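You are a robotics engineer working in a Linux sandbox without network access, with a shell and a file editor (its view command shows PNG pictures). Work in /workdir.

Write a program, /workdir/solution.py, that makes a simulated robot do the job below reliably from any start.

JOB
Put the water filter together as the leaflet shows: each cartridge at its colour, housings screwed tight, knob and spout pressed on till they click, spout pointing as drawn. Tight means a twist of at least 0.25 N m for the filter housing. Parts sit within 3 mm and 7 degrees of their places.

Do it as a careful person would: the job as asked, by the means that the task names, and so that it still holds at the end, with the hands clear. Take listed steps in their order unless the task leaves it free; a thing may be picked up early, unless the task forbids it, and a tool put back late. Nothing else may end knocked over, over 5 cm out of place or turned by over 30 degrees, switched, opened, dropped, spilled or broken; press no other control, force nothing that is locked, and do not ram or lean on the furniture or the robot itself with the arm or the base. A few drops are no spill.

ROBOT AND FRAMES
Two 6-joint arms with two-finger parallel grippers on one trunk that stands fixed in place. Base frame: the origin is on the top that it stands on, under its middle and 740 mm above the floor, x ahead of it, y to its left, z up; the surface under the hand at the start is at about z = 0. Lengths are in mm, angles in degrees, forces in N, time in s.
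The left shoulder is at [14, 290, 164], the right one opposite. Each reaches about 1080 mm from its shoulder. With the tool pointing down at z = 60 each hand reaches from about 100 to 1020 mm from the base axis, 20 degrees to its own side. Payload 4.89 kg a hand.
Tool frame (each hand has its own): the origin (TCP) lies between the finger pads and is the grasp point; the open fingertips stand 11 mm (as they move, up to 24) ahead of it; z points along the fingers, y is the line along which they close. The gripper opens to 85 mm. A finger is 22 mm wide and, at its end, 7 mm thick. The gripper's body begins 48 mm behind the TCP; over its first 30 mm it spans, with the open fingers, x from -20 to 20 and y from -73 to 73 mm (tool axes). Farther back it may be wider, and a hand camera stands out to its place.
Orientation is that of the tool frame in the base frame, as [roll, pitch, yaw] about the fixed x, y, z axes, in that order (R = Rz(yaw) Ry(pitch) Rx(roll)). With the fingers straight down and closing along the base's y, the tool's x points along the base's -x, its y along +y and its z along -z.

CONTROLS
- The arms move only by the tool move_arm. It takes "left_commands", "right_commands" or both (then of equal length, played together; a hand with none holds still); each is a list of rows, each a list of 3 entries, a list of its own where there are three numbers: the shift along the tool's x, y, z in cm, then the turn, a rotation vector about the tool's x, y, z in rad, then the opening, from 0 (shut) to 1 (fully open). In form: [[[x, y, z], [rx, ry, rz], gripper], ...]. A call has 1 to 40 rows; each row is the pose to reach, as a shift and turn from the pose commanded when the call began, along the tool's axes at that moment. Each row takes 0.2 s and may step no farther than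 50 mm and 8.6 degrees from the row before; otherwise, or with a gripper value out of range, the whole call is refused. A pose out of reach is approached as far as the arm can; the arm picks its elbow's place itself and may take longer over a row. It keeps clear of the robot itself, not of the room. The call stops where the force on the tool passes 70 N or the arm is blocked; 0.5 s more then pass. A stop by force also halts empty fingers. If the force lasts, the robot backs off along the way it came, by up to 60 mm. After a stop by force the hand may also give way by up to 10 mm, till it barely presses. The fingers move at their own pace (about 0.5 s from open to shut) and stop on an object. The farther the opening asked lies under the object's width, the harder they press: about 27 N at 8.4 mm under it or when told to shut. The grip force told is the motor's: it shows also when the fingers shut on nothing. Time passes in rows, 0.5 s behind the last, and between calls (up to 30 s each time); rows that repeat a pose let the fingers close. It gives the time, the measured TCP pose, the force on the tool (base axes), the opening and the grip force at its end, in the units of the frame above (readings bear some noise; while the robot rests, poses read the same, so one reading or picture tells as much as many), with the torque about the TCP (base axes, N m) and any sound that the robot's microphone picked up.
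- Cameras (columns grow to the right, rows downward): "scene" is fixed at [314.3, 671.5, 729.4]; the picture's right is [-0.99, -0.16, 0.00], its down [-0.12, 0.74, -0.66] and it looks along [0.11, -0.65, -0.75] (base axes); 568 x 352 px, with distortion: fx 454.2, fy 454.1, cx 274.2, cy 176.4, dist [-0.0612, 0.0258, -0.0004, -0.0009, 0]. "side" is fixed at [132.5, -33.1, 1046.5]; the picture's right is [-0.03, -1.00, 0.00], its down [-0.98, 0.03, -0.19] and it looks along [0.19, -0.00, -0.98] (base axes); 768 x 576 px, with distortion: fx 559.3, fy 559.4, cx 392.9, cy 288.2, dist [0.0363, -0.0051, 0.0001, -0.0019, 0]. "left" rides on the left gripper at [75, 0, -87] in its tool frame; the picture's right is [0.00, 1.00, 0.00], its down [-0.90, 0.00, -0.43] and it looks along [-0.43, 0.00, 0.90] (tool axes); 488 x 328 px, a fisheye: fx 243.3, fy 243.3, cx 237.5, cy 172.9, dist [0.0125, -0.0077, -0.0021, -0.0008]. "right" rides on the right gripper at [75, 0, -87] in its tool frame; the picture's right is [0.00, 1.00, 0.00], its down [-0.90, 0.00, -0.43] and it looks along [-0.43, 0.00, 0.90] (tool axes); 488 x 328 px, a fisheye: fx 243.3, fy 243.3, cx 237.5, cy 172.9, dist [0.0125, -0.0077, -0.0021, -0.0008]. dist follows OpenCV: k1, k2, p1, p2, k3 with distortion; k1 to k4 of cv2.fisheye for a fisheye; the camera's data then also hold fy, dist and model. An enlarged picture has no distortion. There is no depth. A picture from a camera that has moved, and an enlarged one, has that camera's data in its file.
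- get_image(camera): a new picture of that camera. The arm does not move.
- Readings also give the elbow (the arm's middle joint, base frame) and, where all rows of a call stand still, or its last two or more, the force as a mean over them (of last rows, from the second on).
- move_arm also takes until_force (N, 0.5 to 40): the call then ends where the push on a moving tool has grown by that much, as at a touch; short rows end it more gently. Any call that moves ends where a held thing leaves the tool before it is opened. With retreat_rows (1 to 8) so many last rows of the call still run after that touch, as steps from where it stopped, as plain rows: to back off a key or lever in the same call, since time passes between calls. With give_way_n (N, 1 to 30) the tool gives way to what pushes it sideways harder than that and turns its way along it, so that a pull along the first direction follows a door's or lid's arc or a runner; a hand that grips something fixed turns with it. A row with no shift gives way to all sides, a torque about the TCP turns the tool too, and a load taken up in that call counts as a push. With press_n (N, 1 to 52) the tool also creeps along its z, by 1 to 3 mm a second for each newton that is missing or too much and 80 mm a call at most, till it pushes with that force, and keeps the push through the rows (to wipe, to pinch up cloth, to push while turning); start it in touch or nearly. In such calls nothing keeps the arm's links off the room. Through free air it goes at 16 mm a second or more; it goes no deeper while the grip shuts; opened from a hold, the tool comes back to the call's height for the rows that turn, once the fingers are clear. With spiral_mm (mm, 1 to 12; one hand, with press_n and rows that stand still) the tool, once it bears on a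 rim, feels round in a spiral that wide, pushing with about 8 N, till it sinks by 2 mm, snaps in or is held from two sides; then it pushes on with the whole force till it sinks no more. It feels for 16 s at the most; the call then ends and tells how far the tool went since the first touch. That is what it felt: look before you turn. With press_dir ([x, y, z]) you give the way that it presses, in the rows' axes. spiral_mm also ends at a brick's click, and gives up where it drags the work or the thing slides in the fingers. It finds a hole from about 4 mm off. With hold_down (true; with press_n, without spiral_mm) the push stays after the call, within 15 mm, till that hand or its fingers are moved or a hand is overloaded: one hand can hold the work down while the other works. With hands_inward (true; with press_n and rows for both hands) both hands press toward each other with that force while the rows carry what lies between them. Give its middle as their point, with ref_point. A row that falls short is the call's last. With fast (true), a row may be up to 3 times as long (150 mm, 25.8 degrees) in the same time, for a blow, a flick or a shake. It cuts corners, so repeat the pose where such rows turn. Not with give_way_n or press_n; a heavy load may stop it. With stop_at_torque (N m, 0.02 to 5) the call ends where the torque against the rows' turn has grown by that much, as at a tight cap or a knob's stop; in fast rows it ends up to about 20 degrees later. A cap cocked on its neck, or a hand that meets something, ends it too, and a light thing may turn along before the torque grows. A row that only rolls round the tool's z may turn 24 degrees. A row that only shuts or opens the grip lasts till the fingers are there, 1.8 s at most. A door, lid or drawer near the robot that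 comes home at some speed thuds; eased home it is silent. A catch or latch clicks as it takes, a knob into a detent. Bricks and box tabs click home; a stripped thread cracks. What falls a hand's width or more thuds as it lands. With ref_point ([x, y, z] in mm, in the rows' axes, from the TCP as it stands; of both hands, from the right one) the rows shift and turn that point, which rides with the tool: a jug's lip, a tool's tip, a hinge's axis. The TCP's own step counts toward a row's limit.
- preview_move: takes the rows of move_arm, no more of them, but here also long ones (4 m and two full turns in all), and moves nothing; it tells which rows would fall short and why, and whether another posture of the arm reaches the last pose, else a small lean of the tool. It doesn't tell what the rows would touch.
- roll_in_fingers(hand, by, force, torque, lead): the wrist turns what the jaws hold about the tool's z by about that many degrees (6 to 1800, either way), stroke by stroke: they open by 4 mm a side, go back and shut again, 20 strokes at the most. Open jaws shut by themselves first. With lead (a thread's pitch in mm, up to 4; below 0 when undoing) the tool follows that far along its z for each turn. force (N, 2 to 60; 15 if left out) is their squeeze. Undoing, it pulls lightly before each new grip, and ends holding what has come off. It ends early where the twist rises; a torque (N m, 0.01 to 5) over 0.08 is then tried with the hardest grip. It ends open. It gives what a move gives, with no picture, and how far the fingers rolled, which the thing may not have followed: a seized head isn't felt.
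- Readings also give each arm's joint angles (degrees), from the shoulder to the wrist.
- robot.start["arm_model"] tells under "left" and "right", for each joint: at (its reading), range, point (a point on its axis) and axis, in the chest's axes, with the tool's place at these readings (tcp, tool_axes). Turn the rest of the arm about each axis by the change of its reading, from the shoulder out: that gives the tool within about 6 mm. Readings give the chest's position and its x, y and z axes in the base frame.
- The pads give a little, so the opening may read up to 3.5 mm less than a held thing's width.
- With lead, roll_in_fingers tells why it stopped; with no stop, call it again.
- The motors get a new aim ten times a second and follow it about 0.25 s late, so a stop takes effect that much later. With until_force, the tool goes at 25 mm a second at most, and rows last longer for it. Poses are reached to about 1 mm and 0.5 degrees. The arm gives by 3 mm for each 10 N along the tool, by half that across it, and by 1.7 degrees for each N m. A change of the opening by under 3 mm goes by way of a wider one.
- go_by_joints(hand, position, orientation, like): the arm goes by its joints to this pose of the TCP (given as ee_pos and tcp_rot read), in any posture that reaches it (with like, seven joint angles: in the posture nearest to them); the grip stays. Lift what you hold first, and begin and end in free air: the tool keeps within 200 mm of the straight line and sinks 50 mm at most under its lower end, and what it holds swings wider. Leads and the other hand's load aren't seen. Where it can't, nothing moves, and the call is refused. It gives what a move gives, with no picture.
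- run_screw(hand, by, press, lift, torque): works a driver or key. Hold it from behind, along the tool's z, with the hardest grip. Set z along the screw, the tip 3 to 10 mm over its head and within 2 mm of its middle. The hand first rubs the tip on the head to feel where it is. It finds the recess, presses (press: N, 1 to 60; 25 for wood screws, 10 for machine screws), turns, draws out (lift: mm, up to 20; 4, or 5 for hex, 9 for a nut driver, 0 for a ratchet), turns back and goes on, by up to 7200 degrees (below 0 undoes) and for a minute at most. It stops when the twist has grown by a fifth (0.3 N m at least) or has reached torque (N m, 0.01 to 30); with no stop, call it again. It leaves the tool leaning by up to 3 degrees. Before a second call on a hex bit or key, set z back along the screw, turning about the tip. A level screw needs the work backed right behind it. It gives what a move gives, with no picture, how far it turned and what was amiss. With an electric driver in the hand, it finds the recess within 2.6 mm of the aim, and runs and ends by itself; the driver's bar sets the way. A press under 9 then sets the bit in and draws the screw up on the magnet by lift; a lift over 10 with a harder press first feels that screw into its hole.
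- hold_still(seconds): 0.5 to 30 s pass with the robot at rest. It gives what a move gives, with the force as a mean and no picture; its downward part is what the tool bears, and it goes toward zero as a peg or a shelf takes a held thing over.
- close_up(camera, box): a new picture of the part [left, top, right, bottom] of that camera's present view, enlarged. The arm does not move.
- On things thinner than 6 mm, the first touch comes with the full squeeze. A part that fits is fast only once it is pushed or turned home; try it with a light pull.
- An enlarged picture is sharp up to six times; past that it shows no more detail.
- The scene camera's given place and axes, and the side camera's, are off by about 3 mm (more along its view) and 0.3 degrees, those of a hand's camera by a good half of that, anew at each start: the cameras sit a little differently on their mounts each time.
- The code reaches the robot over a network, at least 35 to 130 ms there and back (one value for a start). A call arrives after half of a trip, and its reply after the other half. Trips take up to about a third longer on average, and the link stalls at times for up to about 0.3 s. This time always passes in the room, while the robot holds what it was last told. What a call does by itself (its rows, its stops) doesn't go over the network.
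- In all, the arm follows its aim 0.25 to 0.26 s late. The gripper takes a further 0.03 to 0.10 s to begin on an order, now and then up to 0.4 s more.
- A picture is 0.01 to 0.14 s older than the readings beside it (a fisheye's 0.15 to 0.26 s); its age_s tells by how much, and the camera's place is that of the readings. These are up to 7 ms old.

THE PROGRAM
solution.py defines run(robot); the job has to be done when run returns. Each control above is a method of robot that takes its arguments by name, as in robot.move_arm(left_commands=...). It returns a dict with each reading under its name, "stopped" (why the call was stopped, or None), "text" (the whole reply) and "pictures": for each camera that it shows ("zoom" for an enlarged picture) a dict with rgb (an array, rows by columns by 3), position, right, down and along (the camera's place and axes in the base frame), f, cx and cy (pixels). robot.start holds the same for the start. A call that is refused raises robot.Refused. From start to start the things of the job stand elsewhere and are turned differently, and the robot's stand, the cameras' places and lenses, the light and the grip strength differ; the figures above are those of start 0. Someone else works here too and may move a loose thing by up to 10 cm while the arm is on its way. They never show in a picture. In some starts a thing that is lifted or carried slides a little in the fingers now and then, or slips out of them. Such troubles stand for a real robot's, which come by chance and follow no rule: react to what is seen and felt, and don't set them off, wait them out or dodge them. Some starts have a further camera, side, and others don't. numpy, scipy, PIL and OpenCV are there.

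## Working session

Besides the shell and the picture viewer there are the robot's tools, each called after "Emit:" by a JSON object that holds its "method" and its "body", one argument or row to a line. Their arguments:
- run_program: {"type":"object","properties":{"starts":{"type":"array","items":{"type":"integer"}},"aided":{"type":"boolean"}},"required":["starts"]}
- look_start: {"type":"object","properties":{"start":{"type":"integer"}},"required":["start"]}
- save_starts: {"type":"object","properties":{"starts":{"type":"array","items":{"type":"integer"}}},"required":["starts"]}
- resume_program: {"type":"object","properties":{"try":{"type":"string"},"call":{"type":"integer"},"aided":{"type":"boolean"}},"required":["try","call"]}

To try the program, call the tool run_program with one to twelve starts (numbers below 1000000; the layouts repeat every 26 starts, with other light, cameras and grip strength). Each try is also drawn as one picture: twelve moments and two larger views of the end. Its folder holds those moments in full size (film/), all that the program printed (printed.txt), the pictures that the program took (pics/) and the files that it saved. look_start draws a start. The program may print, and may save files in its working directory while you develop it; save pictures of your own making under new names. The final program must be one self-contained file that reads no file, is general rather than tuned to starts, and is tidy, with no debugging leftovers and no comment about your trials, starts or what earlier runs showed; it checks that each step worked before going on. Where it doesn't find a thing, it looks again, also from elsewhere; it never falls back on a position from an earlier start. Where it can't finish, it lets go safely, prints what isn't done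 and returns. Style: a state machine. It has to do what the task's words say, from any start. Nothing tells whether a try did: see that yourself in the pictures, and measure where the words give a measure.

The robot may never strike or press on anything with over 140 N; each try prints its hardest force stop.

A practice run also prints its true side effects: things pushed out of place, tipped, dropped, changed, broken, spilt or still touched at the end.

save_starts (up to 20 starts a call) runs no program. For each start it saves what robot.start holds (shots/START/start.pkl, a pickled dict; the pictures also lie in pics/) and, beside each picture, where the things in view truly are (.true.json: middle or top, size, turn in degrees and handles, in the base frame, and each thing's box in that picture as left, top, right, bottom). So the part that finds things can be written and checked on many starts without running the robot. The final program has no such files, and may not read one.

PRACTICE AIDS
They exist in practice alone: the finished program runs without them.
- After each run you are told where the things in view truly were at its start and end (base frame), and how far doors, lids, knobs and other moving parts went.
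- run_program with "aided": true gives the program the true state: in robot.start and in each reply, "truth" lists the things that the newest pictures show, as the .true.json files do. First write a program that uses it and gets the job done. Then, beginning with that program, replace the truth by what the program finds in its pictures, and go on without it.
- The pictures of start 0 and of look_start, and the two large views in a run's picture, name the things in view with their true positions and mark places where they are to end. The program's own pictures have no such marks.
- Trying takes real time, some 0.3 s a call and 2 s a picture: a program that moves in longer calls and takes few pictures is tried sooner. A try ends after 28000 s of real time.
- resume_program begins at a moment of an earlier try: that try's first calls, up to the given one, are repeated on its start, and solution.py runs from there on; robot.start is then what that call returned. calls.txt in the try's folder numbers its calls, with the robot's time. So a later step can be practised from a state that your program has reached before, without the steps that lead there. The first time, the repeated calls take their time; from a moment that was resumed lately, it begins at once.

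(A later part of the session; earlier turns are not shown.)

```bash
cd /workdir && cat src/d_vision.py
```

```text
# ---------------------------------------------------------------------------------------------
# Seeing
# ---------------------------------------------------------------------------------------------

TABLE_AREA = vec(-100, -560), vec(760, 680)
FISHEYE_CIRCLE = 268


def ramp(values, low, high):
    return np.clip((values - low) / (high - low), 0, 1)


def sample(image, pixels):
    pixels = np.asarray(pixels, np.float32)
    return cv2.remap(image, pixels[..., 0], pixels[..., 1], cv2.INTER_LINEAR, borderMode=cv2.BORDER_REPLICATE)


def paint(mask, polygon, value=1):
    cv2.fillPoly(mask, [np.round(np.clip(polygon, -5000, 5000) * 16).astype(np.int32)], value, shift=4)


def tool_of(picture):
    """Where the tool was when its camera took a picture."""
    axes = Rotation.from_matrix(np.transpose([picture[name] for name in ("right", "down", "along")]))
    return Pose(picture["position"], axes.as_matrix()) @ CAMERA.inverse()


class View:
    """A hand camera's picture, with the place from which it was taken."""

    def __init__(self, picture, tool, mount, robot_spheres, cast=None):
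        self.tool, self.mount = tool, mount
        self.rgb = picture["rgb"].astype(np.float32)
        self.size = vec(*self.rgb.shape[1::-1])
        self.focal, self.centre = picture["f"], vec(picture["cx"], picture["cy"]) - 0.5
        self.is_fisheye = picture.get("model") == "fisheye"
        self.angles = np.linspace(0, 1.5, 1500)
        powers = self.angles[:, None] ** vec(1, 3, 5, 7, 9)
        self.radii = powers @ vec(1, *picture["dist"]) if self.is_fisheye else np.tan(self.angles)
        self.radii = np.maximum.accumulate(self.radii)
        self.blind = self.robot_mask(robot_spheres)
        self.light = np.log(cv2.GaussianBlur(self.rgb, (0, 0), 0.6) + 4)
        self.cast = self.table_colour() if cast is None else cast
        self.shades = {}

    @property
    def pose(self):
        return self.tool @ self.mount

    def pixels(self, points):
        """Where points given in the camera's frame appear."""
        aside = np.maximum(np.hypot(points[..., 0], points[..., 1]), 1e-9)
        radius = np.interp(np.arctan2(aside, points[..., 2]), self.angles, self.radii)
        return self.centre + self.focal * (radius / aside)[..., None] * points[..., :2]

    def project(self, points):
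        return self.pixels(self.pose.inverse()(points))

    def onto(self, pixels, height):
        """The points at this height that the pixels show."""
        flat = (pixels - self.centre) / self.focal
        angle = np.interp(norm(flat), self.radii, self.angles)[..., None]
        ray = np.concatenate([np.sin(angle) * unit(flat), np.cos(angle)], axis=-1) @ self.pose.R.T
        return self.pose.p + ray * ((height - self.pose.p[2]) / np.minimum(ray[..., 2:], -0.01))

    def scale(self, point):
        """Pixels per mm at a point."""
        return self.focal / norm(point - self.pose.p)

    def shows(self, pixels):
        within = np.clip(pixels, 2, self.size - 3)
        column, row = np.moveaxis(within.round().astype(int), -1, 0)
        return np.all(within == pixels, axis=-1) & (self.blind[row, column] == 0)

    def robot_mask(self, spheres):
        """Where the robot, or the lens's rim, covers the table."""
        mask = np.zeros(self.rgb.shape[:2], np.uint8)
        if self.is_fisheye:
            mask = cv2.circle(mask + 1, tuple(self.centre.round().astype(int)), FISHEYE_CIRCLE, 0, -1)
        for centre, radius in zip(self.pose.inverse()(spheres[:, :3]), spheres[:, 3]):
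            distance = norm(centre)
            if centre[2] > 0.3 * distance and distance > 1.6 * radius:
                rim = circle(radius, np.sqrt(distance ** 2 - radius ** 2), 20)
                paint(mask, self.pixels(rim @ turn_onto(UP, centre / distance).T))
        return mask

    def table_colour(self):
        """The table's red and blue against its green, which tells the colour of the light."""
        pixels = self.project(corners(np.linspace(130, 480, 30), np.linspace(-330, 480, 40), [0]))
        light = sample(self.light, pixels[None, self.shows(pixels)])[0]
        return np.median(light[:, ::2] - light[:, 1:2], axis=0)

    def shade(self, colour):
        """How much each pixel looks like this colour: 0 for not at all, 1 for clearly."""
        if colour not in self.shades:
            self.shades[colour] = self.new_shade(colour).astype(np.float32)
        return self.shades[colour]

    def new_shade(self, colour):
        bright = self.light.mean(axis=2)
        usual = np.median(bright[self.blind == 0])
        red, blue = np.moveaxis(self.light[..., ::2] - self.light[..., 1:2] - self.cast, 2, 0)
        if colour == "black":
            span = int(min(self.focal * 80 / self.pose.p[2], 300))
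            seen = np.where(self.blind, usual, bright)
            around = cv2.morphologyEx(seen, cv2.MORPH_CLOSE, np.ones((span, span), np.uint8))
            darkness = np.maximum(around - bright - 0.1, 0) / 0.8   # it goes on past 1, to stand out in a shadow
            return darkness * ramp(np.hypot(red - 0.09, blue + 0.06), 0.32, 0.16)
        if colour == "red":
            return ramp(np.expm1(red) * np.exp(self.light[..., 1] - usual), 0.15, 0.55) * ramp(red + blue, -0.1, 0.1)
        if colour == "brown":
            return ramp(red, 0.14, 0.32) * ramp(-blue - red, 0.2, 0.05)
        if colour == "yellow":
            return ramp(-blue - np.abs(red), 0.05, 0.3)
        if colour == "green":
            return ramp(np.minimum(-red, -blue), 0.1, 0.3)
        if colour == "blue":
            return ramp(blue - red, 0.1, 0.45) * ramp(blue, 0, 0.1)
        return 2 * bright + 3 * (red - blue) if colour == "white" else -2 * bright

    def outline(self, solid, placed, spacing=4):
        """Points along the outline of a solid, whose frame is `placed` in the camera's frame."""
        facing = Pose(R=turn_onto(UP, unit(placed(solid.pose.p)))).inverse()
        points = facing(placed(solid.hull))
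        flat = points[:, :2] / np.maximum(points[:, 2:], 1)
        order = cv2.convexHull(flat.astype(np.float32), returnPoints=False).ravel()
        loop = solid.hull[np.r_[order, order[0]]]
        way = np.r_[0, np.cumsum(norm(np.diff(self.pixels(placed(loop)), axis=0)) + 1e-6)]
        stops = np.linspace(0, way[-1], int(np.clip(way[-1] / spacing, 16, 240)), endpoint=False)
        points, onward = (np.stack([np.interp(stops + step, way, column, period=way[-1]) for column in loop.T], 1)
                          for step in (0, 0.5))
        along = unit(self.pixels(placed(onward)) - self.pixels(placed(points)))
        return points, along[:, ::-1] * (1, -1)

    def silhouette(self, solid, pose):
        placed = self.pose.inverse() @ pose
        return self.pixels(placed(self.outline(solid, placed, 3)[0]))

    def edges(self, pixels, normals, colour, reach):
        """Along each normal: how far out the part's edge lies, and how clear it is (0 to 1)."""
        blur = 0.9 if self.is_fisheye else 1.5
        steps = np.arange(-np.ceil(reach + 3 * blur), np.ceil(reach + 3 * blur) + 0.1, 0.5)
        lines = pixels[:, None] + steps[:, None] * normals[:, None]
        contrast = norm(gaussian_filter1d(sample(self.rgb, lines), 1.6 * blur, axis=1, order=1)) * 5 * blur
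        if colour in ("chrome", "crease"):
            fall = contrast / 70
        else:
            fall = -gaussian_filter1d(sample(self.shade(colour), lines), 2 * blur, axis=1, order=1) * 6 * blur
        liking = np.tanh(fall) * np.exp(-0.5 * (steps / reach) ** 2) * (np.abs(steps) <= reach) * self.shows(lines)
        rows, rough = np.arange(len(pixels)), liking.argmax(axis=1)
        close = np.abs(steps - steps[rough, None]) <= 1.2 * blur
        best = np.clip((contrast * close).argmax(axis=1), 1, len(steps) - 2)
        before, peak, after = (contrast[rows, best + i] for i in (-1, 0, 1))
        vertex = np.clip((after - before) / np.maximum(2 * (2 * peak - before - after), 1e-6), -1, 1)
        return steps[best] + 0.5 * vertex, ramp(fall[rows, rough], 0.08, 0.45) * (liking[rows, rough] > 0)


@dataclass
class Fit:
    pose: Pose
    mount_error: Pose = Pose()
    support: float = 0      # the share of the outline that lies on edges, in the direction where it is least
    evidence: float = 0     # how many points of the outline lie on edges, less a part of those that don't


def visible_outline(view, kind, placed, others, spacing):
    """The coloured outline of a thing, without what the robot or other things hide."""
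    eye, in_room = placed.inverse().p, view.pose @ placed
    for solid in kind.solids:
        if solid.colour is None:
            continue
        points, normals = view.outline(solid, placed, spacing)
        pixels = view.pixels(placed(points))
        free = view.shows(pixels) & view.shows(pixels + 2 * normals)
        nearer = points + 3 * unit(eye - points)
        for piece in kind.solids:
            if piece is not solid:
                free &= ~piece.hides(eye, points - 8 * unit(eye - points) if piece.colour == solid.colour else nearer, 0)
        for thing in others:
            free &= ~thing.hides(view.pose.p, in_room(points + 9 * unit(eye - points)), 2)
        if free.any():
            yield solid.colour, points[free], pixels[free], normals[free]


def fit(views, thing, spread, reach, others=(), held=False, mount_spread=(0,) * 6):
    """Move a thing, and if asked the camera's mount, until its outline lies on the pictures' edges.

    `spread` tells how far it may shift and turn: about its middle along the base's axes or, when
    it is held, about the TCP along the tool's. The first search for edges goes `reach` mm wide.
    """
    pivot = Pose() if held else Pose(thing.middle)
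    scale = vec(*spread, *mount_spread)
    active = np.eye(12)[scale > 0] * scale

    def poses(x):
        values = x @ active
        return pivot @ nudge(values[:6]) @ pivot.inverse() @ thing.pose, nudge(values[6:])

    def placed(view, pose, mount_error):
        return ((view.mount if held else view.pose) @ mount_error).inverse() @ pose

    def find_marks(x, reach):
        for view in views:
            here = placed(view, *poses(x))
            density = view.focal / norm(here(thing.kind.height / 2 * UP))
            for colour, points, pixels, normals in visible_outline(view, thing.kind, here, others,
                                                                   3 if view.is_fisheye else 6):
                offsets, clarity = view.edges(pixels, normals, colour, max(reach * density, 2))
                yield view, points, pixels + offsets[:, None] * normals, normals, clarity, max(0.6, 0.2 * density)

    def misses(x):
        now = poses(x)
        return np.concatenate([((view.pixels(placed(view, *now)(points)) - found) * normals).sum(axis=1) / noise
                               for view, points, found, normals, _, noise in marks])

    x = np.zeros(len(active))
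    for width in (reach, reach / 2, reach / 4, 0.8):
        marks = list(find_marks(x, width))
        if not marks:
            return Fit(thing.pose)
        clarity = np.concatenate([mark[4] for mark in marks])
        slopes = np.stack([misses(x + 0.01 * e) - misses(x - 0.01 * e) for e in np.eye(len(x))], axis=1) / 0.02
        for slack in (2 + width, 1.5 + width / 2, 1.5 + width / 4, 1.5):
            miss = misses(x)
            weight = 0.25 * clarity / (1 + (miss / slack) ** 2) ** 2
            information = slopes.T @ (slopes * weight[:, None]) + np.eye(len(x))
            x = x - np.linalg.solve(information, slopes.T @ (weight * miss) + x)
    borne = (np.abs(misses(x)) < 2) * clarity
    facing = np.concatenate([mark[3] for mark in marks]) @ circle(1, 0, 12)[:6, :2].T
    weights = facing ** 4 + 0.03
    return Fit(*poses(x), np.min(borne @ weights / (weights.sum(axis=0) + 1)), np.sum(borne - 0.25))


def best_fit(views, kind, guesses, spread, reach, others=(), held=False):
    """Fit from several first guesses. The first is the likeliest, and stands unless another is clearly better."""
    def refined(pose):
        return fit(views, Thing(kind, pose), spread, reach, others, held)

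    likeliest = refined(guesses[0])
    if likeliest.support > (0.68 if kind.colour == "chrome" else 0.85):
        return likeliest
    best = max(map(refined, guesses[1:]), key=lambda found: found.evidence, default=likeliest)
    if best.evidence < 1.1 * max(likeliest.evidence, 0) + 2:
        return likeliest
    return max((best, refined(best.pose)), key=lambda found: found.evidence)


def fit_held(view, load):
    """How a part sits in the fingers, where it may have slid or swung."""
    kind, step = load.kind, min(np.degrees(7 / norm(load.pose.p)), 8)
    slides = [-slide * view.tool.R[2] for slide in (0, 6, 12, 19, 27)]
    swings = sorted(np.r_[-np.arange(step, 18, step), np.arange(0, 18, step)], key=abs)
    sways, spread = [0], (2, 0.5, 2, 0.5, 2, 0)
    if kind is SPOUT and load.pose.tilt > 135:
        sways, spread = (0, -4, 4), (2, 0.5, 2, 2, 2, 0)
    elif kind is SPOUT:
        slides = [along * load.pose.axis + across * np.cross(Y, load.pose.axis)
                  for along, across in product((0, -5, 5, -10, -15, -20), (0, -5, 5))]
        spread = 3, 0.5, 3, 2, 4, 0
    guesses = [Pose(slide, turn(X, sway) @ turn(Y, swing)) @ load.pose
               for slide, swing, sway in product(slides, swings, sways)]
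    return best_fit([view], kind, guesses, spread, 3 if kind is SPOUT else 5, held=True)


def has_hole(view, end, radius):
    """Whether a sharp edge runs round the middle of a part's end, as the rim of a hole does and a shadow does not."""
    spokes = np.stack([circle(share * radius, 0, 36) for share in np.linspace(0.15, 0.75, 41)], axis=1)
    light = gaussian_filter1d(sample(view.light.mean(axis=2), view.project(end(spokes))), 1, axis=0, mode="wrap")
    sharp, soft = (gaussian_filter1d(light, blur, axis=1, mode="nearest") for blur in (1.5, 4))
    return np.median(np.abs(sharp - soft)[:, 8:32].max(axis=1)) > 0.011


def find_plate(view, colour, length, width, height, yaws, sides=(1, 1, 1, 1), others=()):
    """The level rectangle at this height whose edges stand out best, and their share that shows.

    `sides` weighs its front, rear, left and right edge.
    """
    cell, size, best = 3, 440, (-1, None)
    middle = np.r_[np.mean(TABLE_AREA, axis=0), height]
    steps = cell * (np.arange(size) - size / 2)
    grid = middle + np.stack(np.meshgrid(steps, steps, [0]), axis=-1)[:, :, 0]
    pixels = view.project(grid)
    free = view.shows(pixels) & np.all((grid[..., :2] > TABLE_AREA[0]) & (grid[..., :2] < TABLE_AREA[1]), axis=-1)
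    for thing in others:
        free &= thing.distance(grid) > 12
    plan = cv2.GaussianBlur(sample(view.shade(colour), pixels), (0, 0), 0.8)
    rises = np.stack([cv2.Sobel(plan, cv2.CV_32F, *order) / 2 * free for order in ((1, 0), (0, 1))], axis=-1)
    half_length, half_width = round(length / 2 / cell), round(width / 2 / cell)
    for yaw in yaws:
        spin = cv2.getRotationMatrix2D((size / 2, size / 2), float(yaw), 1)
        turned = cv2.warpAffine(rises, spin, (size, size)) @ turn(UP, yaw)[:2, :2].astype(np.float32)
        ends, flanks = np.moveaxis(turned / (norm(turned)[..., None] + 0.15), 2, 0)
        ends, flanks = (cv2.boxFilter(image ** 3, -1, box, normalize=False, borderType=cv2.BORDER_CONSTANT)
                        for image, box in ((ends, (1, 2 * half_width + 1)), (flanks, (2 * half_length + 1, 1))))
        score = (sides[0] * np.roll(flanks, half_width, 0) - sides[1] * np.roll(flanks, -half_width, 0)
                 + sides[2] * np.roll(ends, half_length, 1) - sides[3] * np.roll(ends, -half_length, 1))
        score /= 2 * np.dot(sides, (half_length, half_length, half_width, half_width))
        row, column = np.unravel_index(score.argmax(), score.shape)
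        if score[row, column] > best[0]:
            place = upright(middle * (1, 1, 0), yaw)((steps[column], steps[row], 0))
            best = score[row, column], upright(place, yaw)
    return best


def postures(kind, tilts, step=15):
    """The poses in which a part rests on the table at these tilts, with its middle over the origin."""
    for tilt in tilts:
        rolls = (90, -90) if kind is SPOUT else (0,)
        yaws = range(0, 180 if kind in CARTRIDGES and tilt == 90 else 360, step) if tilt % 180 else (0,)
        yield from (kind.resting(turn(UP, yaw) @ turn(Y, tilt) @ turn(UP, roll)) for roll, yaw in product(rolls, yaws))


def grain(image):
    """The edges of a picture as vectors of twice their angle, so that it does not matter which side is darker."""
    across, down = (cv2.Sobel(np.atleast_3d(image), cv2.CV_32F, *order).reshape(*image.shape[:2], -1) / 8
                    for order in ((1, 0), (0, 1)))
    doubled = np.stack([across ** 2 - down ** 2, 2 * across * down], axis=-1).mean(axis=2)
    return doubled / (norm(doubled)[..., None] + 0.02 ** 2)


def find_lying(view, kind, around, reach, others=()):
    """Poses in which a part may lie within reach of a point, going by its outline from above; the best first."""
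    cell, half = 1.5, kind.height / 2 + 20
    steps = np.arange(-reach - half, reach + half, cell)
    pixels = view.project(corners(around[0] + steps, around[1] + steps, [kind.width / 2]))
    pixels = pixels.reshape(len(steps), -1, 2).swapaxes(0, 1)
    plan = sample(cv2.GaussianBlur(view.light, (0, 0), view.scale(around) * cell / 3), pixels)
    edges = grain(plan) * (view.shows(pixels) * sample(uncovered(view, kind, others), pixels))[..., None]
    edges, found = cv2.GaussianBlur(edges, (0, 0), 1), []
    for posture in postures(kind, [90], step=4):
        shape = np.zeros((int(2 * half / cell),) * 2, np.float32)
        for solid in kind.solids:
            paint(shape, cv2.convexHull(np.float32(posture(solid.hull)[:, :2] + half) / cell))
        stencil = grain(cv2.GaussianBlur(shape, (0, 0), 0.8) / 4)
        _, score, _, (column, row) = cv2.minMaxLoc(cv2.matchTemplate(edges, stencil, cv2.TM_CCORR))
        place = around[:2] + steps[[column, row]] + half
        found.append((score / norm(stencil).sum(), posture.shifted((*place, 0))))
    return [pose for _, pose in sorted(found, key=lambda item: -item[0])]


def flank_scores(views, fields, places, axes):
    """For rows of the spout's places and axes: how well both flanks of its tube lie on edges, from 0 to 1."""
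    points, ways, radii = SPOUT.spine
    total = seen = 0
    for view, field in zip(views, fields):
        centres = view.pose.inverse()(places[:, None] + points @ axes.swapaxes(1, 2))
        aside = radii * unit(np.cross(ways @ axes.swapaxes(1, 2) @ view.pose.R, centres))
        flanks = [view.pixels(centres + sign * aside) for sign in (1, -1)]
        x, y = np.moveaxis(unit(flanks[0] - flanks[1]), -1, 0)
        a, b = ((sample(field, flank) * np.stack([x * x - y * y, 2 * x * y], axis=-1)).sum(axis=-1) for flank in flanks)
        shown = view.shows(flanks[0]) & view.shows(flanks[1])
        total, seen = total + (shown * (a + b + 2 * np.minimum(a, b)) / 4).sum(axis=1), seen + shown.mean(axis=1)
    return total / len(points) / np.maximum(seen, 0.85 * len(views))


def fit_spout(views, guesses, others):
    """Fit the standing or lying spout, whose reflections mislead a plain fit unless it starts very near.

    So it is first searched for by ever smaller random changes to the best poses so far.
    """
    random, middle = np.random.default_rng(0), SPOUT.spine[0].mean(axis=0)
    places, axes = np.array([pose.p for pose in guesses]), np.array([pose.R for pose in guesses])
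    is_lying, scales = guesses[0].tilt > 45, [float(view.scale(guesses[0](middle))) for view in views]
    grains = [grain(scale * cv2.GaussianBlur(view.light, (0, 0), 0.35 * scale)) * (view.blind == 0)[..., None]
              for view, scale in zip(views, scales)]
    for spread in (8, 6, 5, 4, 3, 2, 1.5, 1):
        picks = random.integers(len(places), size=1500)
        shift, tip, roll = random.normal(size=(3, len(picks), 3)) * spread * random.random((len(picks), 1)) ** 0.5
        twist = (0.8 if is_lying else 0.05) * tip + 2.5 * roll[:, :1] * axes[picks, :, 2]
        turned = Rotation.from_rotvec(np.radians(twist)).as_matrix() @ axes[picks]
        moved = places[picks] + ((axes[picks] - turned) @ middle + shift if is_lying else 0.08 * shift)
        places, axes = np.r_[places, moved], np.r_[axes, turned]
        if is_lying:
            lowest = (places[:, 2:] + axes[:, 2] @ SPOUT.skin.T).min(axis=1)
            places[:, 2] += np.clip(lowest, 0, SEAL.seat) - lowest
        fields = [cv2.GaussianBlur(image, (0, 0), (0.45 + spread / 5) * scale) for image, scale in zip(grains, scales)]
        scores = flank_scores(views, fields, places, axes) - is_lying * (np.abs(axes[:, 2, 1]) < 0.7)
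        best = np.argsort(-scores)[:60]
        places, axes = places[best], axes[best]
    spread = (2, 2, 2, 2, 2, 4) if is_lying else (1.5, 1.5, 1, 0.4, 0.4, 3)
    found = fit(views, Thing(SPOUT, Pose(places[0], axes[0])), spread, 2.5, others)
    return Fit(found.pose, support=np.sqrt(found.support * max(scores.max(), 0)))


def fit_standing_spout(view, feet, others):
    """The best fit of a spout that stands at one of these points, whichever way it points."""
    return fit_spout([view], [upright(foot, yaw) for foot, yaw in product(feet, range(0, 360, 10))], others)


def fit_fallen_spout(views, around, reach, others):
    """The best fit of a spout that lies within reach of a point, flat or with one end on something."""
    guesses, fits = find_lying(views[-1], SPOUT, around, reach, others), []
    while guesses and len(fits) < 5:
        alike = [guess for guess in guesses if norm(guess.p - guesses[0].p) < 30]
        guesses = [guess for guess in guesses if guess not in alike]
        fits.append(fit_spout(views, alike[:8], others))
    return max(fits, key=lambda found: found.support)


def match(view, thing, free, reach):
    """Slide a part to where its colour fills its silhouette and stops there; also tell how well.

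    Only the pixels that are `free` count.
    """
    kind = thing.kind
    shapes = [view.silhouette(solid, thing.pose) for solid in kind.solids]
    density = view.scale(thing.middle)
    band, slide = int(np.clip(4 * density, 2, 6)), int(reach * density)
    low = np.floor(np.concatenate(shapes).min(axis=0)).astype(int) - band - 1
    high = np.ceil(np.concatenate(shapes).max(axis=0)).astype(int) + band + 2
    regions = np.zeros((len(shapes), *(high - low)[::-1]), np.uint8)
    for region, shape in zip(regions, shapes):
        paint(region, shape - low)
    if kind.hole:
        paint(regions[0], view.silhouette(kind.hole, thing.pose) - low, 0)
    whole = regions.max(axis=0)
    weighed = [(0.25, regions[0]), (0.75, regions[2])] if kind is HOUSING else [(1, whole)]
    around = cv2.dilate(whole, cv2.getStructuringElement(cv2.MORPH_ELLIPSE, (2 * band + 1,) * 2))
    weighed.append((-1, around > np.max([region for _, region in weighed], axis=0)))
    crop = np.float32([[1, 0, slide - low[0]], [0, 1, slide - low[1]]]), tuple(high - low + 2 * slide)
    shade, free = (cv2.warpAffine(image, *crop) for image in (view.shade(kind.colour) * free, free))

    def mean(region):
        total, count = (cv2.matchTemplate(image, np.float32(region), cv2.TM_CCORR) for image in (shade, free))
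        return total / np.maximum(count, 0.6 * region.sum() + 1)

    score = sum(weight * mean(region) for weight, region in weighed)
    shift = vec(*np.unravel_index(score.argmax(), score.shape))[::-1] - slide
    moved = view.onto(view.project(thing.middle) + shift, thing.middle[2]) - thing.middle
    return float(score.max()), Thing(kind, thing.pose.shifted(moved))


def uncovered(view, kind, others):
    """The pixels where a part of this kind could show and not be confused with another thing."""
    covered = cv2.dilate(view.blind, np.ones((11, 11) if kind.colour == "black" else (1, 1), np.uint8))
    for thing in others:
        if thing.kind.colour == "white":
            solids = thing.kind.solids[1:]
        else:
            is_dark = thing.kind in (BOARD, HOLDER) and kind.colour == "black"
            solids = thing.kind.solids if is_dark or thing.kind.width else []
        for solid in solids:
            paint(covered, view.silhouette(solid, thing.pose))
    return np.float32(covered == 0)


def is_possible(view, part, others):
    """Whether a part could be at this place and be seen there."""
    middle = part.middle
    if np.any(middle[:2] < TABLE_AREA[0]) or np.any(middle[:2] > TABLE_AREA[1]):
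        return False
    if any(solid.distance(part.skin).min() < -6 for solid in MAST + ARM_FEET):
        return False
    return not any(thing.distance(part.skin).min() < -6 or norm(thing.middle - middle) < thing.kind.width / 2
                   or thing.kind is LEAFLET and thing.hides(view.pose.p, middle[None], 0)[0] for thing in others)


def resting_height(point, others):
    """The height of the base, the board or the table under a point."""
    for thing in others:
        under = thing.kind.solids[0].distance(thing.pose.inverse()(point) * (1, 1, 0)) < 3
        if under and (thing.kind is BOARD or thing.kind.colour == "white"):
            return BOARD.height if thing.kind is BOARD else SEAL.seat
    return 0


def find_parts(view, kind, others, tilts):
    """The places where a picture seems to show a loose part of this kind, at one of these tilts."""
    free = uncovered(view, kind, others)
    mark, size = kind.mark.pose.p, 2 * kind.mark.half[0] * view.focal / max(view.pose.p[2], 100)
    blurred = cv2.GaussianBlur(view.shade(kind.colour) * free, (0, 0), size / (10 if kind is SEAL else 4))
    peaks = np.argwhere((blurred == cv2.dilate(blurred, np.ones((int(size / 2) | 1,) * 2))) & (blurred > 0.08))
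    peaks = peaks[np.argsort(-blurred[tuple(peaks.T)]), ::-1]
    points = view.onto(peaks, next(postures(kind, tilts))(mark)[2])
    wanted = np.all((points[:, :2] > TABLE_AREA[0]) & (points[:, :2] < TABLE_AREA[1]), axis=1)
    for thing in others:
        if thing.kind in (LEAFLET, SURROUNDINGS):
            wanted &= ~thing.hides(view.pose.p, points, -10)
    found = []
    for peak in peaks[wanted][:20]:
        floor = resting_height(view.onto(peak, 25), others) * UP
        guesses = []
        for posture in postures(kind, tilts):
            pose = posture.shifted(floor)
            pose = pose.shifted(view.onto(peak, pose(mark)[2]) - pose(mark))
            guesses.append(match(view, Thing(kind, pose), free, 0.7 * kind.width))
            if guesses[0][0] < 0.08:
                break
        for _, guess in {guesses[0], max(guesses, key=lambda guess: guess[0])}:
            found.append(match(view, guess, free, 8))
    return [part for score, part in found if score > kind.least_score and is_possible(view, part, others)]
```

```bash
cd /workdir && cat dev/debug.py dev/x_drop.py dev/x_cfg.py dev/af.py dev/ed.py dev/build.sh
```

```text
import pickle as _pickle, time as _time, traceback as _tb
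np.set_printoptions(precision=1, suppress=True, linewidth=200)
_LOG = open('log.txt', 'w'); _VIEWS = []; _S = dict(t0=_time.time(), job=None, state='', n=0, truth=[])
_PEND = []
def _log(*a):
    if _PEND: print(*max(_PEND, key=lambda p: p[1])[2], '(%d)' % len(_PEND), file=_LOG); _PEND.clear()
    if a: print(*a, file=_LOG, flush=True)
_STD = ('time_s', 'left_', 'right_', 'chest ', 'left joints', 'right joints')
_call = Rig.call
def _dcall(self, control, **kw):
    _S['n'] += 1
    try: r = _call(self, control, **kw)
    except self.robot.Refused as e:
        _log('   #%d REFUSED' % _S['n'], control, str(e)[:200]); raise
    if r.get('truth'): _S['truth'] = r['truth']
    ex = ' | '.join(l for l in r['text'].split('\n') if not l.startswith(_STD)).replace("the force on the tool changed by as much as was asked; the commanded pose now lies on the row's line, as far along as the tool got", 'touch')
    opts = {k: v for k, v in kw.items() if not k.endswith('commands') and k != 'press_dir'}
    if control in ('move_arm', 'roll_in_fingers', 'hold_still'):
        k = kw.get('hand') or ('left' if 'left_commands' in kw else 'right')
        _log('   #%d %s%d' % (_S['n'], k[0], len(kw.get(k + '_commands', ''))), opts or '', r[k + '_ee_pos'], r[k + '_tcp_rot'], 'F', r[k + '_ft_force'], 'Mz', r[k + '_moment'][2], 'gap', r[k + '_finger_gap'], ex[:400])
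    elif control == 'preview_move' and 'every row' not in r['text']: _log('   #%d preview' % _S['n'], ex[:300])
    return r
Rig.call = _dcall
_look = Arm.look
def _dlook(self, box=None):
    if not box: _S['truth'] = []
    v = _look(self, box); J = _S['job']; v.index = len(_VIEWS)
    ser = lambda t: (t.kind.name, t.pose.p.copy(), t.pose.R.copy())
    _VIEWS.append(dict(state=_S['state'], side=self.side, call=_S['n'], done=11 - len(J.steps), rgb=v.rgb.astype(np.uint8), truth=_S['truth'],
        view={k: (x.p, x.R) if isinstance(x, Pose) else x for k, x in v.__dict__.items() if k not in ('rgb', 'light', 'shades')},
        things=[ser(t) for t in J.scene.things], load=self.load and ser(self.load), fits=[]))
    _log('   #%d look %d' % (_S['n'], v.index))
    return v
Arm.look = _dlook
def _note(v, kind, guess, f, held, extra=''):
    P = v.tool @ f.pose if held else f.pose
    _VIEWS[v.index]['fits'].append((kind.name, P.p, P.R, f.support, held))
    key = {'yellow': 'sediment', 'black': 'carbon', 'green': 'mineral'}.get(kind.name.split()[0], kind.name)
    mid = P((27.5, 0, 81) if kind is SPOUT else (0, 8.5, 32) if key == 'base' else (0, 0, kind.height / 2))
    tr = [t for t in _VIEWS[v.index]['truth'] if t['name'].replace('cartridge', '').strip().endswith(key)]
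    t = min(tr, key=lambda t: norm(mid - t['centre']), default=None)
    if _S['state'] != 'survey' or kind is SPOUT or f.support > .3 and kind.width:
        if _PEND and _PEND[0][0] != (kind.name, extra[:1]): _log()
        _PEND.append(((kind.name, extra[:1]), f.support, ('     fit v%d %s%s sup %.2f ev %.0f at %s moved %s turned %.1f' % (v.index, kind.name, ' HELD' * held, f.support, f.evidence, P.p, f.pose.p - guess.p, turn_angle(f.pose.R @ guess.R.T)),
         'err %s tilt %.1f/%s' % (mid - t['centre'], P.tilt, t['tilt']) if t else '', extra)))
_fit, _best_fit = fit, best_fit
def fit(views, thing, spread, reach, others=(), held=False, **kw):
    f = _fit(views, thing, spread, reach, others, held, **kw)
    if not _S.get('quiet'): _note(views[-1], thing.kind, thing.pose, f, held, 'mount %s' % f.mount_error.p if kw else '')
    return f
def best_fit(views, kind, guesses, spread, reach, others=(), held=False):
    _S['quiet'] = True; f = _best_fit(views, kind, guesses, spread, reach, others, held); _S['quiet'] = False
    _note(views[-1], kind, guesses[0], f, held); return f
_fs = fit_spout
def fit_spout(views, guesses, others):
    _S['quiet'] = True; f = _fs(views, guesses, others); _S['quiet'] = False
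    _note(views[-1], SPOUT, guesses[0], Fit(f.pose, support=f.support + 0), False, 'yaw %.0f' % heading(f.pose.R[:, 0])); return f
_hd = has_hole
def has_hole(v, end, r):
    d = _hd(v, end, r); _log('     hole v%d %d' % (v.index, d)); return d
def _wrap(name):
    inner = getattr(Job, name)
    def state(self):
        _S['state'] = name
        _log('%s %s t=%.0f real=%.0f #%d' % (name.upper(), '[%d %s sb%s]' % (11 - len(self.steps), self.step.kind.name, self.step.setbacks) if self.steps else '', self.rig.reply['time_s'], _time.time() - _S['t0'], _S['n']))
        try: out = inner(self)
        except Exception as e:
            _log('!!!', name, type(e).__name__, e); raise
        if name == 'survey': _log('     scene', '; '.join('%s%s %s' % (t.kind.name[:9], ' LYING' * int(t.is_lying), t.pose.p.round()) for t in self.scene.things[1:]))
        if name == 'inspect': _log('     parts', '; '.join('%s tilt %.0f axis %.0f' % (t.middle.round(), t.pose.tilt, heading(t.pose.axis)) for t in self.scene.parts(self.step.kind)))
        if name == 'choose' and out is State.AIM: _log('     grasp', self.arm.side, self.grip.goal.name, 'slant %.0f cost %.0f' % (slant(self.grip.tool), self.grip.cost), self.grip.tool.p)
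        return out
    setattr(Job, name, state)
for _s in State:
    if _s is not State.END: _wrap(_s.name.lower())
def run(robot):
    J = _S['job'] = Job(robot)
    try:
        if '_setup' in globals(): _setup(J)
        J.run()
    except Exception: _log(_tb.format_exc()); print(_tb.format_exc()[-600:])
    finally:
        _pickle.dump(_VIEWS, open('views.pkl', 'wb')); print('t', J.rig.reply['time_s'], 'real', round(_time.time() - _S['t0']), 'calls', _S['n'])


def _setup(J):
    import zlib
    rng = np.random.default_rng(zlib.crc32(J.rig.robot.start['pictures']['scene']['rgb'].tobytes()) + _SALT)
    plan = _PLANS[rng.integers(len(_PLANS))]
    def steps(c):
        S = {'s': [Step(SEAL, n) for n in NECKS], 'c': [Step(*p) for p in zip(c, NECKS)], 'h': [Step(HOUSING, n) for n in NECKS],
             'k': [Step(KNOB, STEM)], 'p': [Step(SPOUT, SOCKET)]}
        return [s for k in plan for s in S[k.lower()]]
    Job.leaflet_steps = staticmethod(steps); J.steps = steps(CARTRIDGES)
    complete = J.scene.complete; ALL = [SEAL] * 3 + CARTRIDGES + [HOUSING] * 3 + [KNOB, SPOUT]
    J.scene.complete = lambda views, kinds: complete(views, kinds if J.arm.is_calibrated or J.arm.other.is_calibrated else ALL)
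    letter = lambda k: 'S' if k is SEAL else 'H' if k is HOUSING else 'K' if k is KNOB else 'P' if k is SPOUT else 'C'
    done = []; follow = Arm.follow; print('plan', plan); _S['plan'] = plan
    def follow2(arm, poses):
        if not arm.load or done.count(id(J.step)) >= (_DROPS if J.step.kind is SPOUT else 1) or letter(J.step.kind) not in plan or J.holds_tube: return follow(arm, poses)
        done.append(id(J.step)); _KEEP.append(J.step)
        k = 0 if rng.random() < (0.25 if J.step.kind is SPOUT else 0.55) else int(rng.integers(1, len(poses) + 1))
        if k: follow(arm, poses[:k])
        a = rng.uniform(0, 6.3); tip = rng.uniform(4, 16) if J.step.kind is not KNOB else rng.uniform(10, 32)
        arm.glide(Pose(arm.aim.p, turn(vec(np.cos(a), np.sin(a), 0), tip) @ arm.aim.R))
        _log('DROP', J.step.kind.name, 'at', arm.held[0].pose.p, 'row', k, 'of', len(poses)); print('DROP', J.step.kind.name, arm.held[0].pose.p.round())
        arm.opening = arm.load.kind.width + 8
        arm.rig.call('move_arm', **arm.rows([arm.aim] * 3, arm.opening))
        arm.load = None; J.scene.upset = True; arm.track()
        raise Setback('dropped on purpose')
    Arm.follow = follow2
_KEEP = []
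_SALT, _PLANS, _DROPS, MOST_SETBACKS = 1, ['schkP'], 1, 6
import sys,re
run,pat=sys.argv[1],sys.argv[2]; n=int(sys.argv[3]); w=int(sys.argv[4]) if len(sys.argv)>4 else 170; k=int(sys.argv[5]) if len(sys.argv)>5 else 1
L=[l.rstrip() for l in open(f'/workdir/runs/{run}/log.txt')]
idx=[i for i,l in enumerate(L) if re.search(pat,l)]; i=idx[k-1 if k>0 else k]
seg=L[i:i+n] if n>0 else L[max(i+n,0):i+1]
for l in seg:
    if ' look ' in l and not l.startswith('!'): continue
    l=re.sub(r' real=\d+','',l); l=re.sub(r' +',' ',l)
    print(l[:w])
import glob
def _f(k): return glob.glob(f'/workdir/src/{k}_*.py')[0] if len(k)==1 else k
def sub(k,a,b,n=1):
    f=_f(k); s=open(f).read(); assert s.count(a)==n,(f,a,s.count(a)); open(f,'w').write(s.replace(a,b))
def span(k,a,b,new):
    """replace from a up to (not including) b"""
    f=_f(k); s=open(f).read(); assert s.count(a)==1,(f,a,s.count(a)); i=s.index(a); j=s.index(b,i+1) if b else len(s); open(f,'w').write(s[:i]+new+s[j:])
#!/bin/bash
# usage: dev/build.sh [extra files]
cd /workdir; cat src/*.py "$@" > solution.py; python3 -m py_compile solution.py && wc -l solution.py
python3 /workdir/dev/names.py
```

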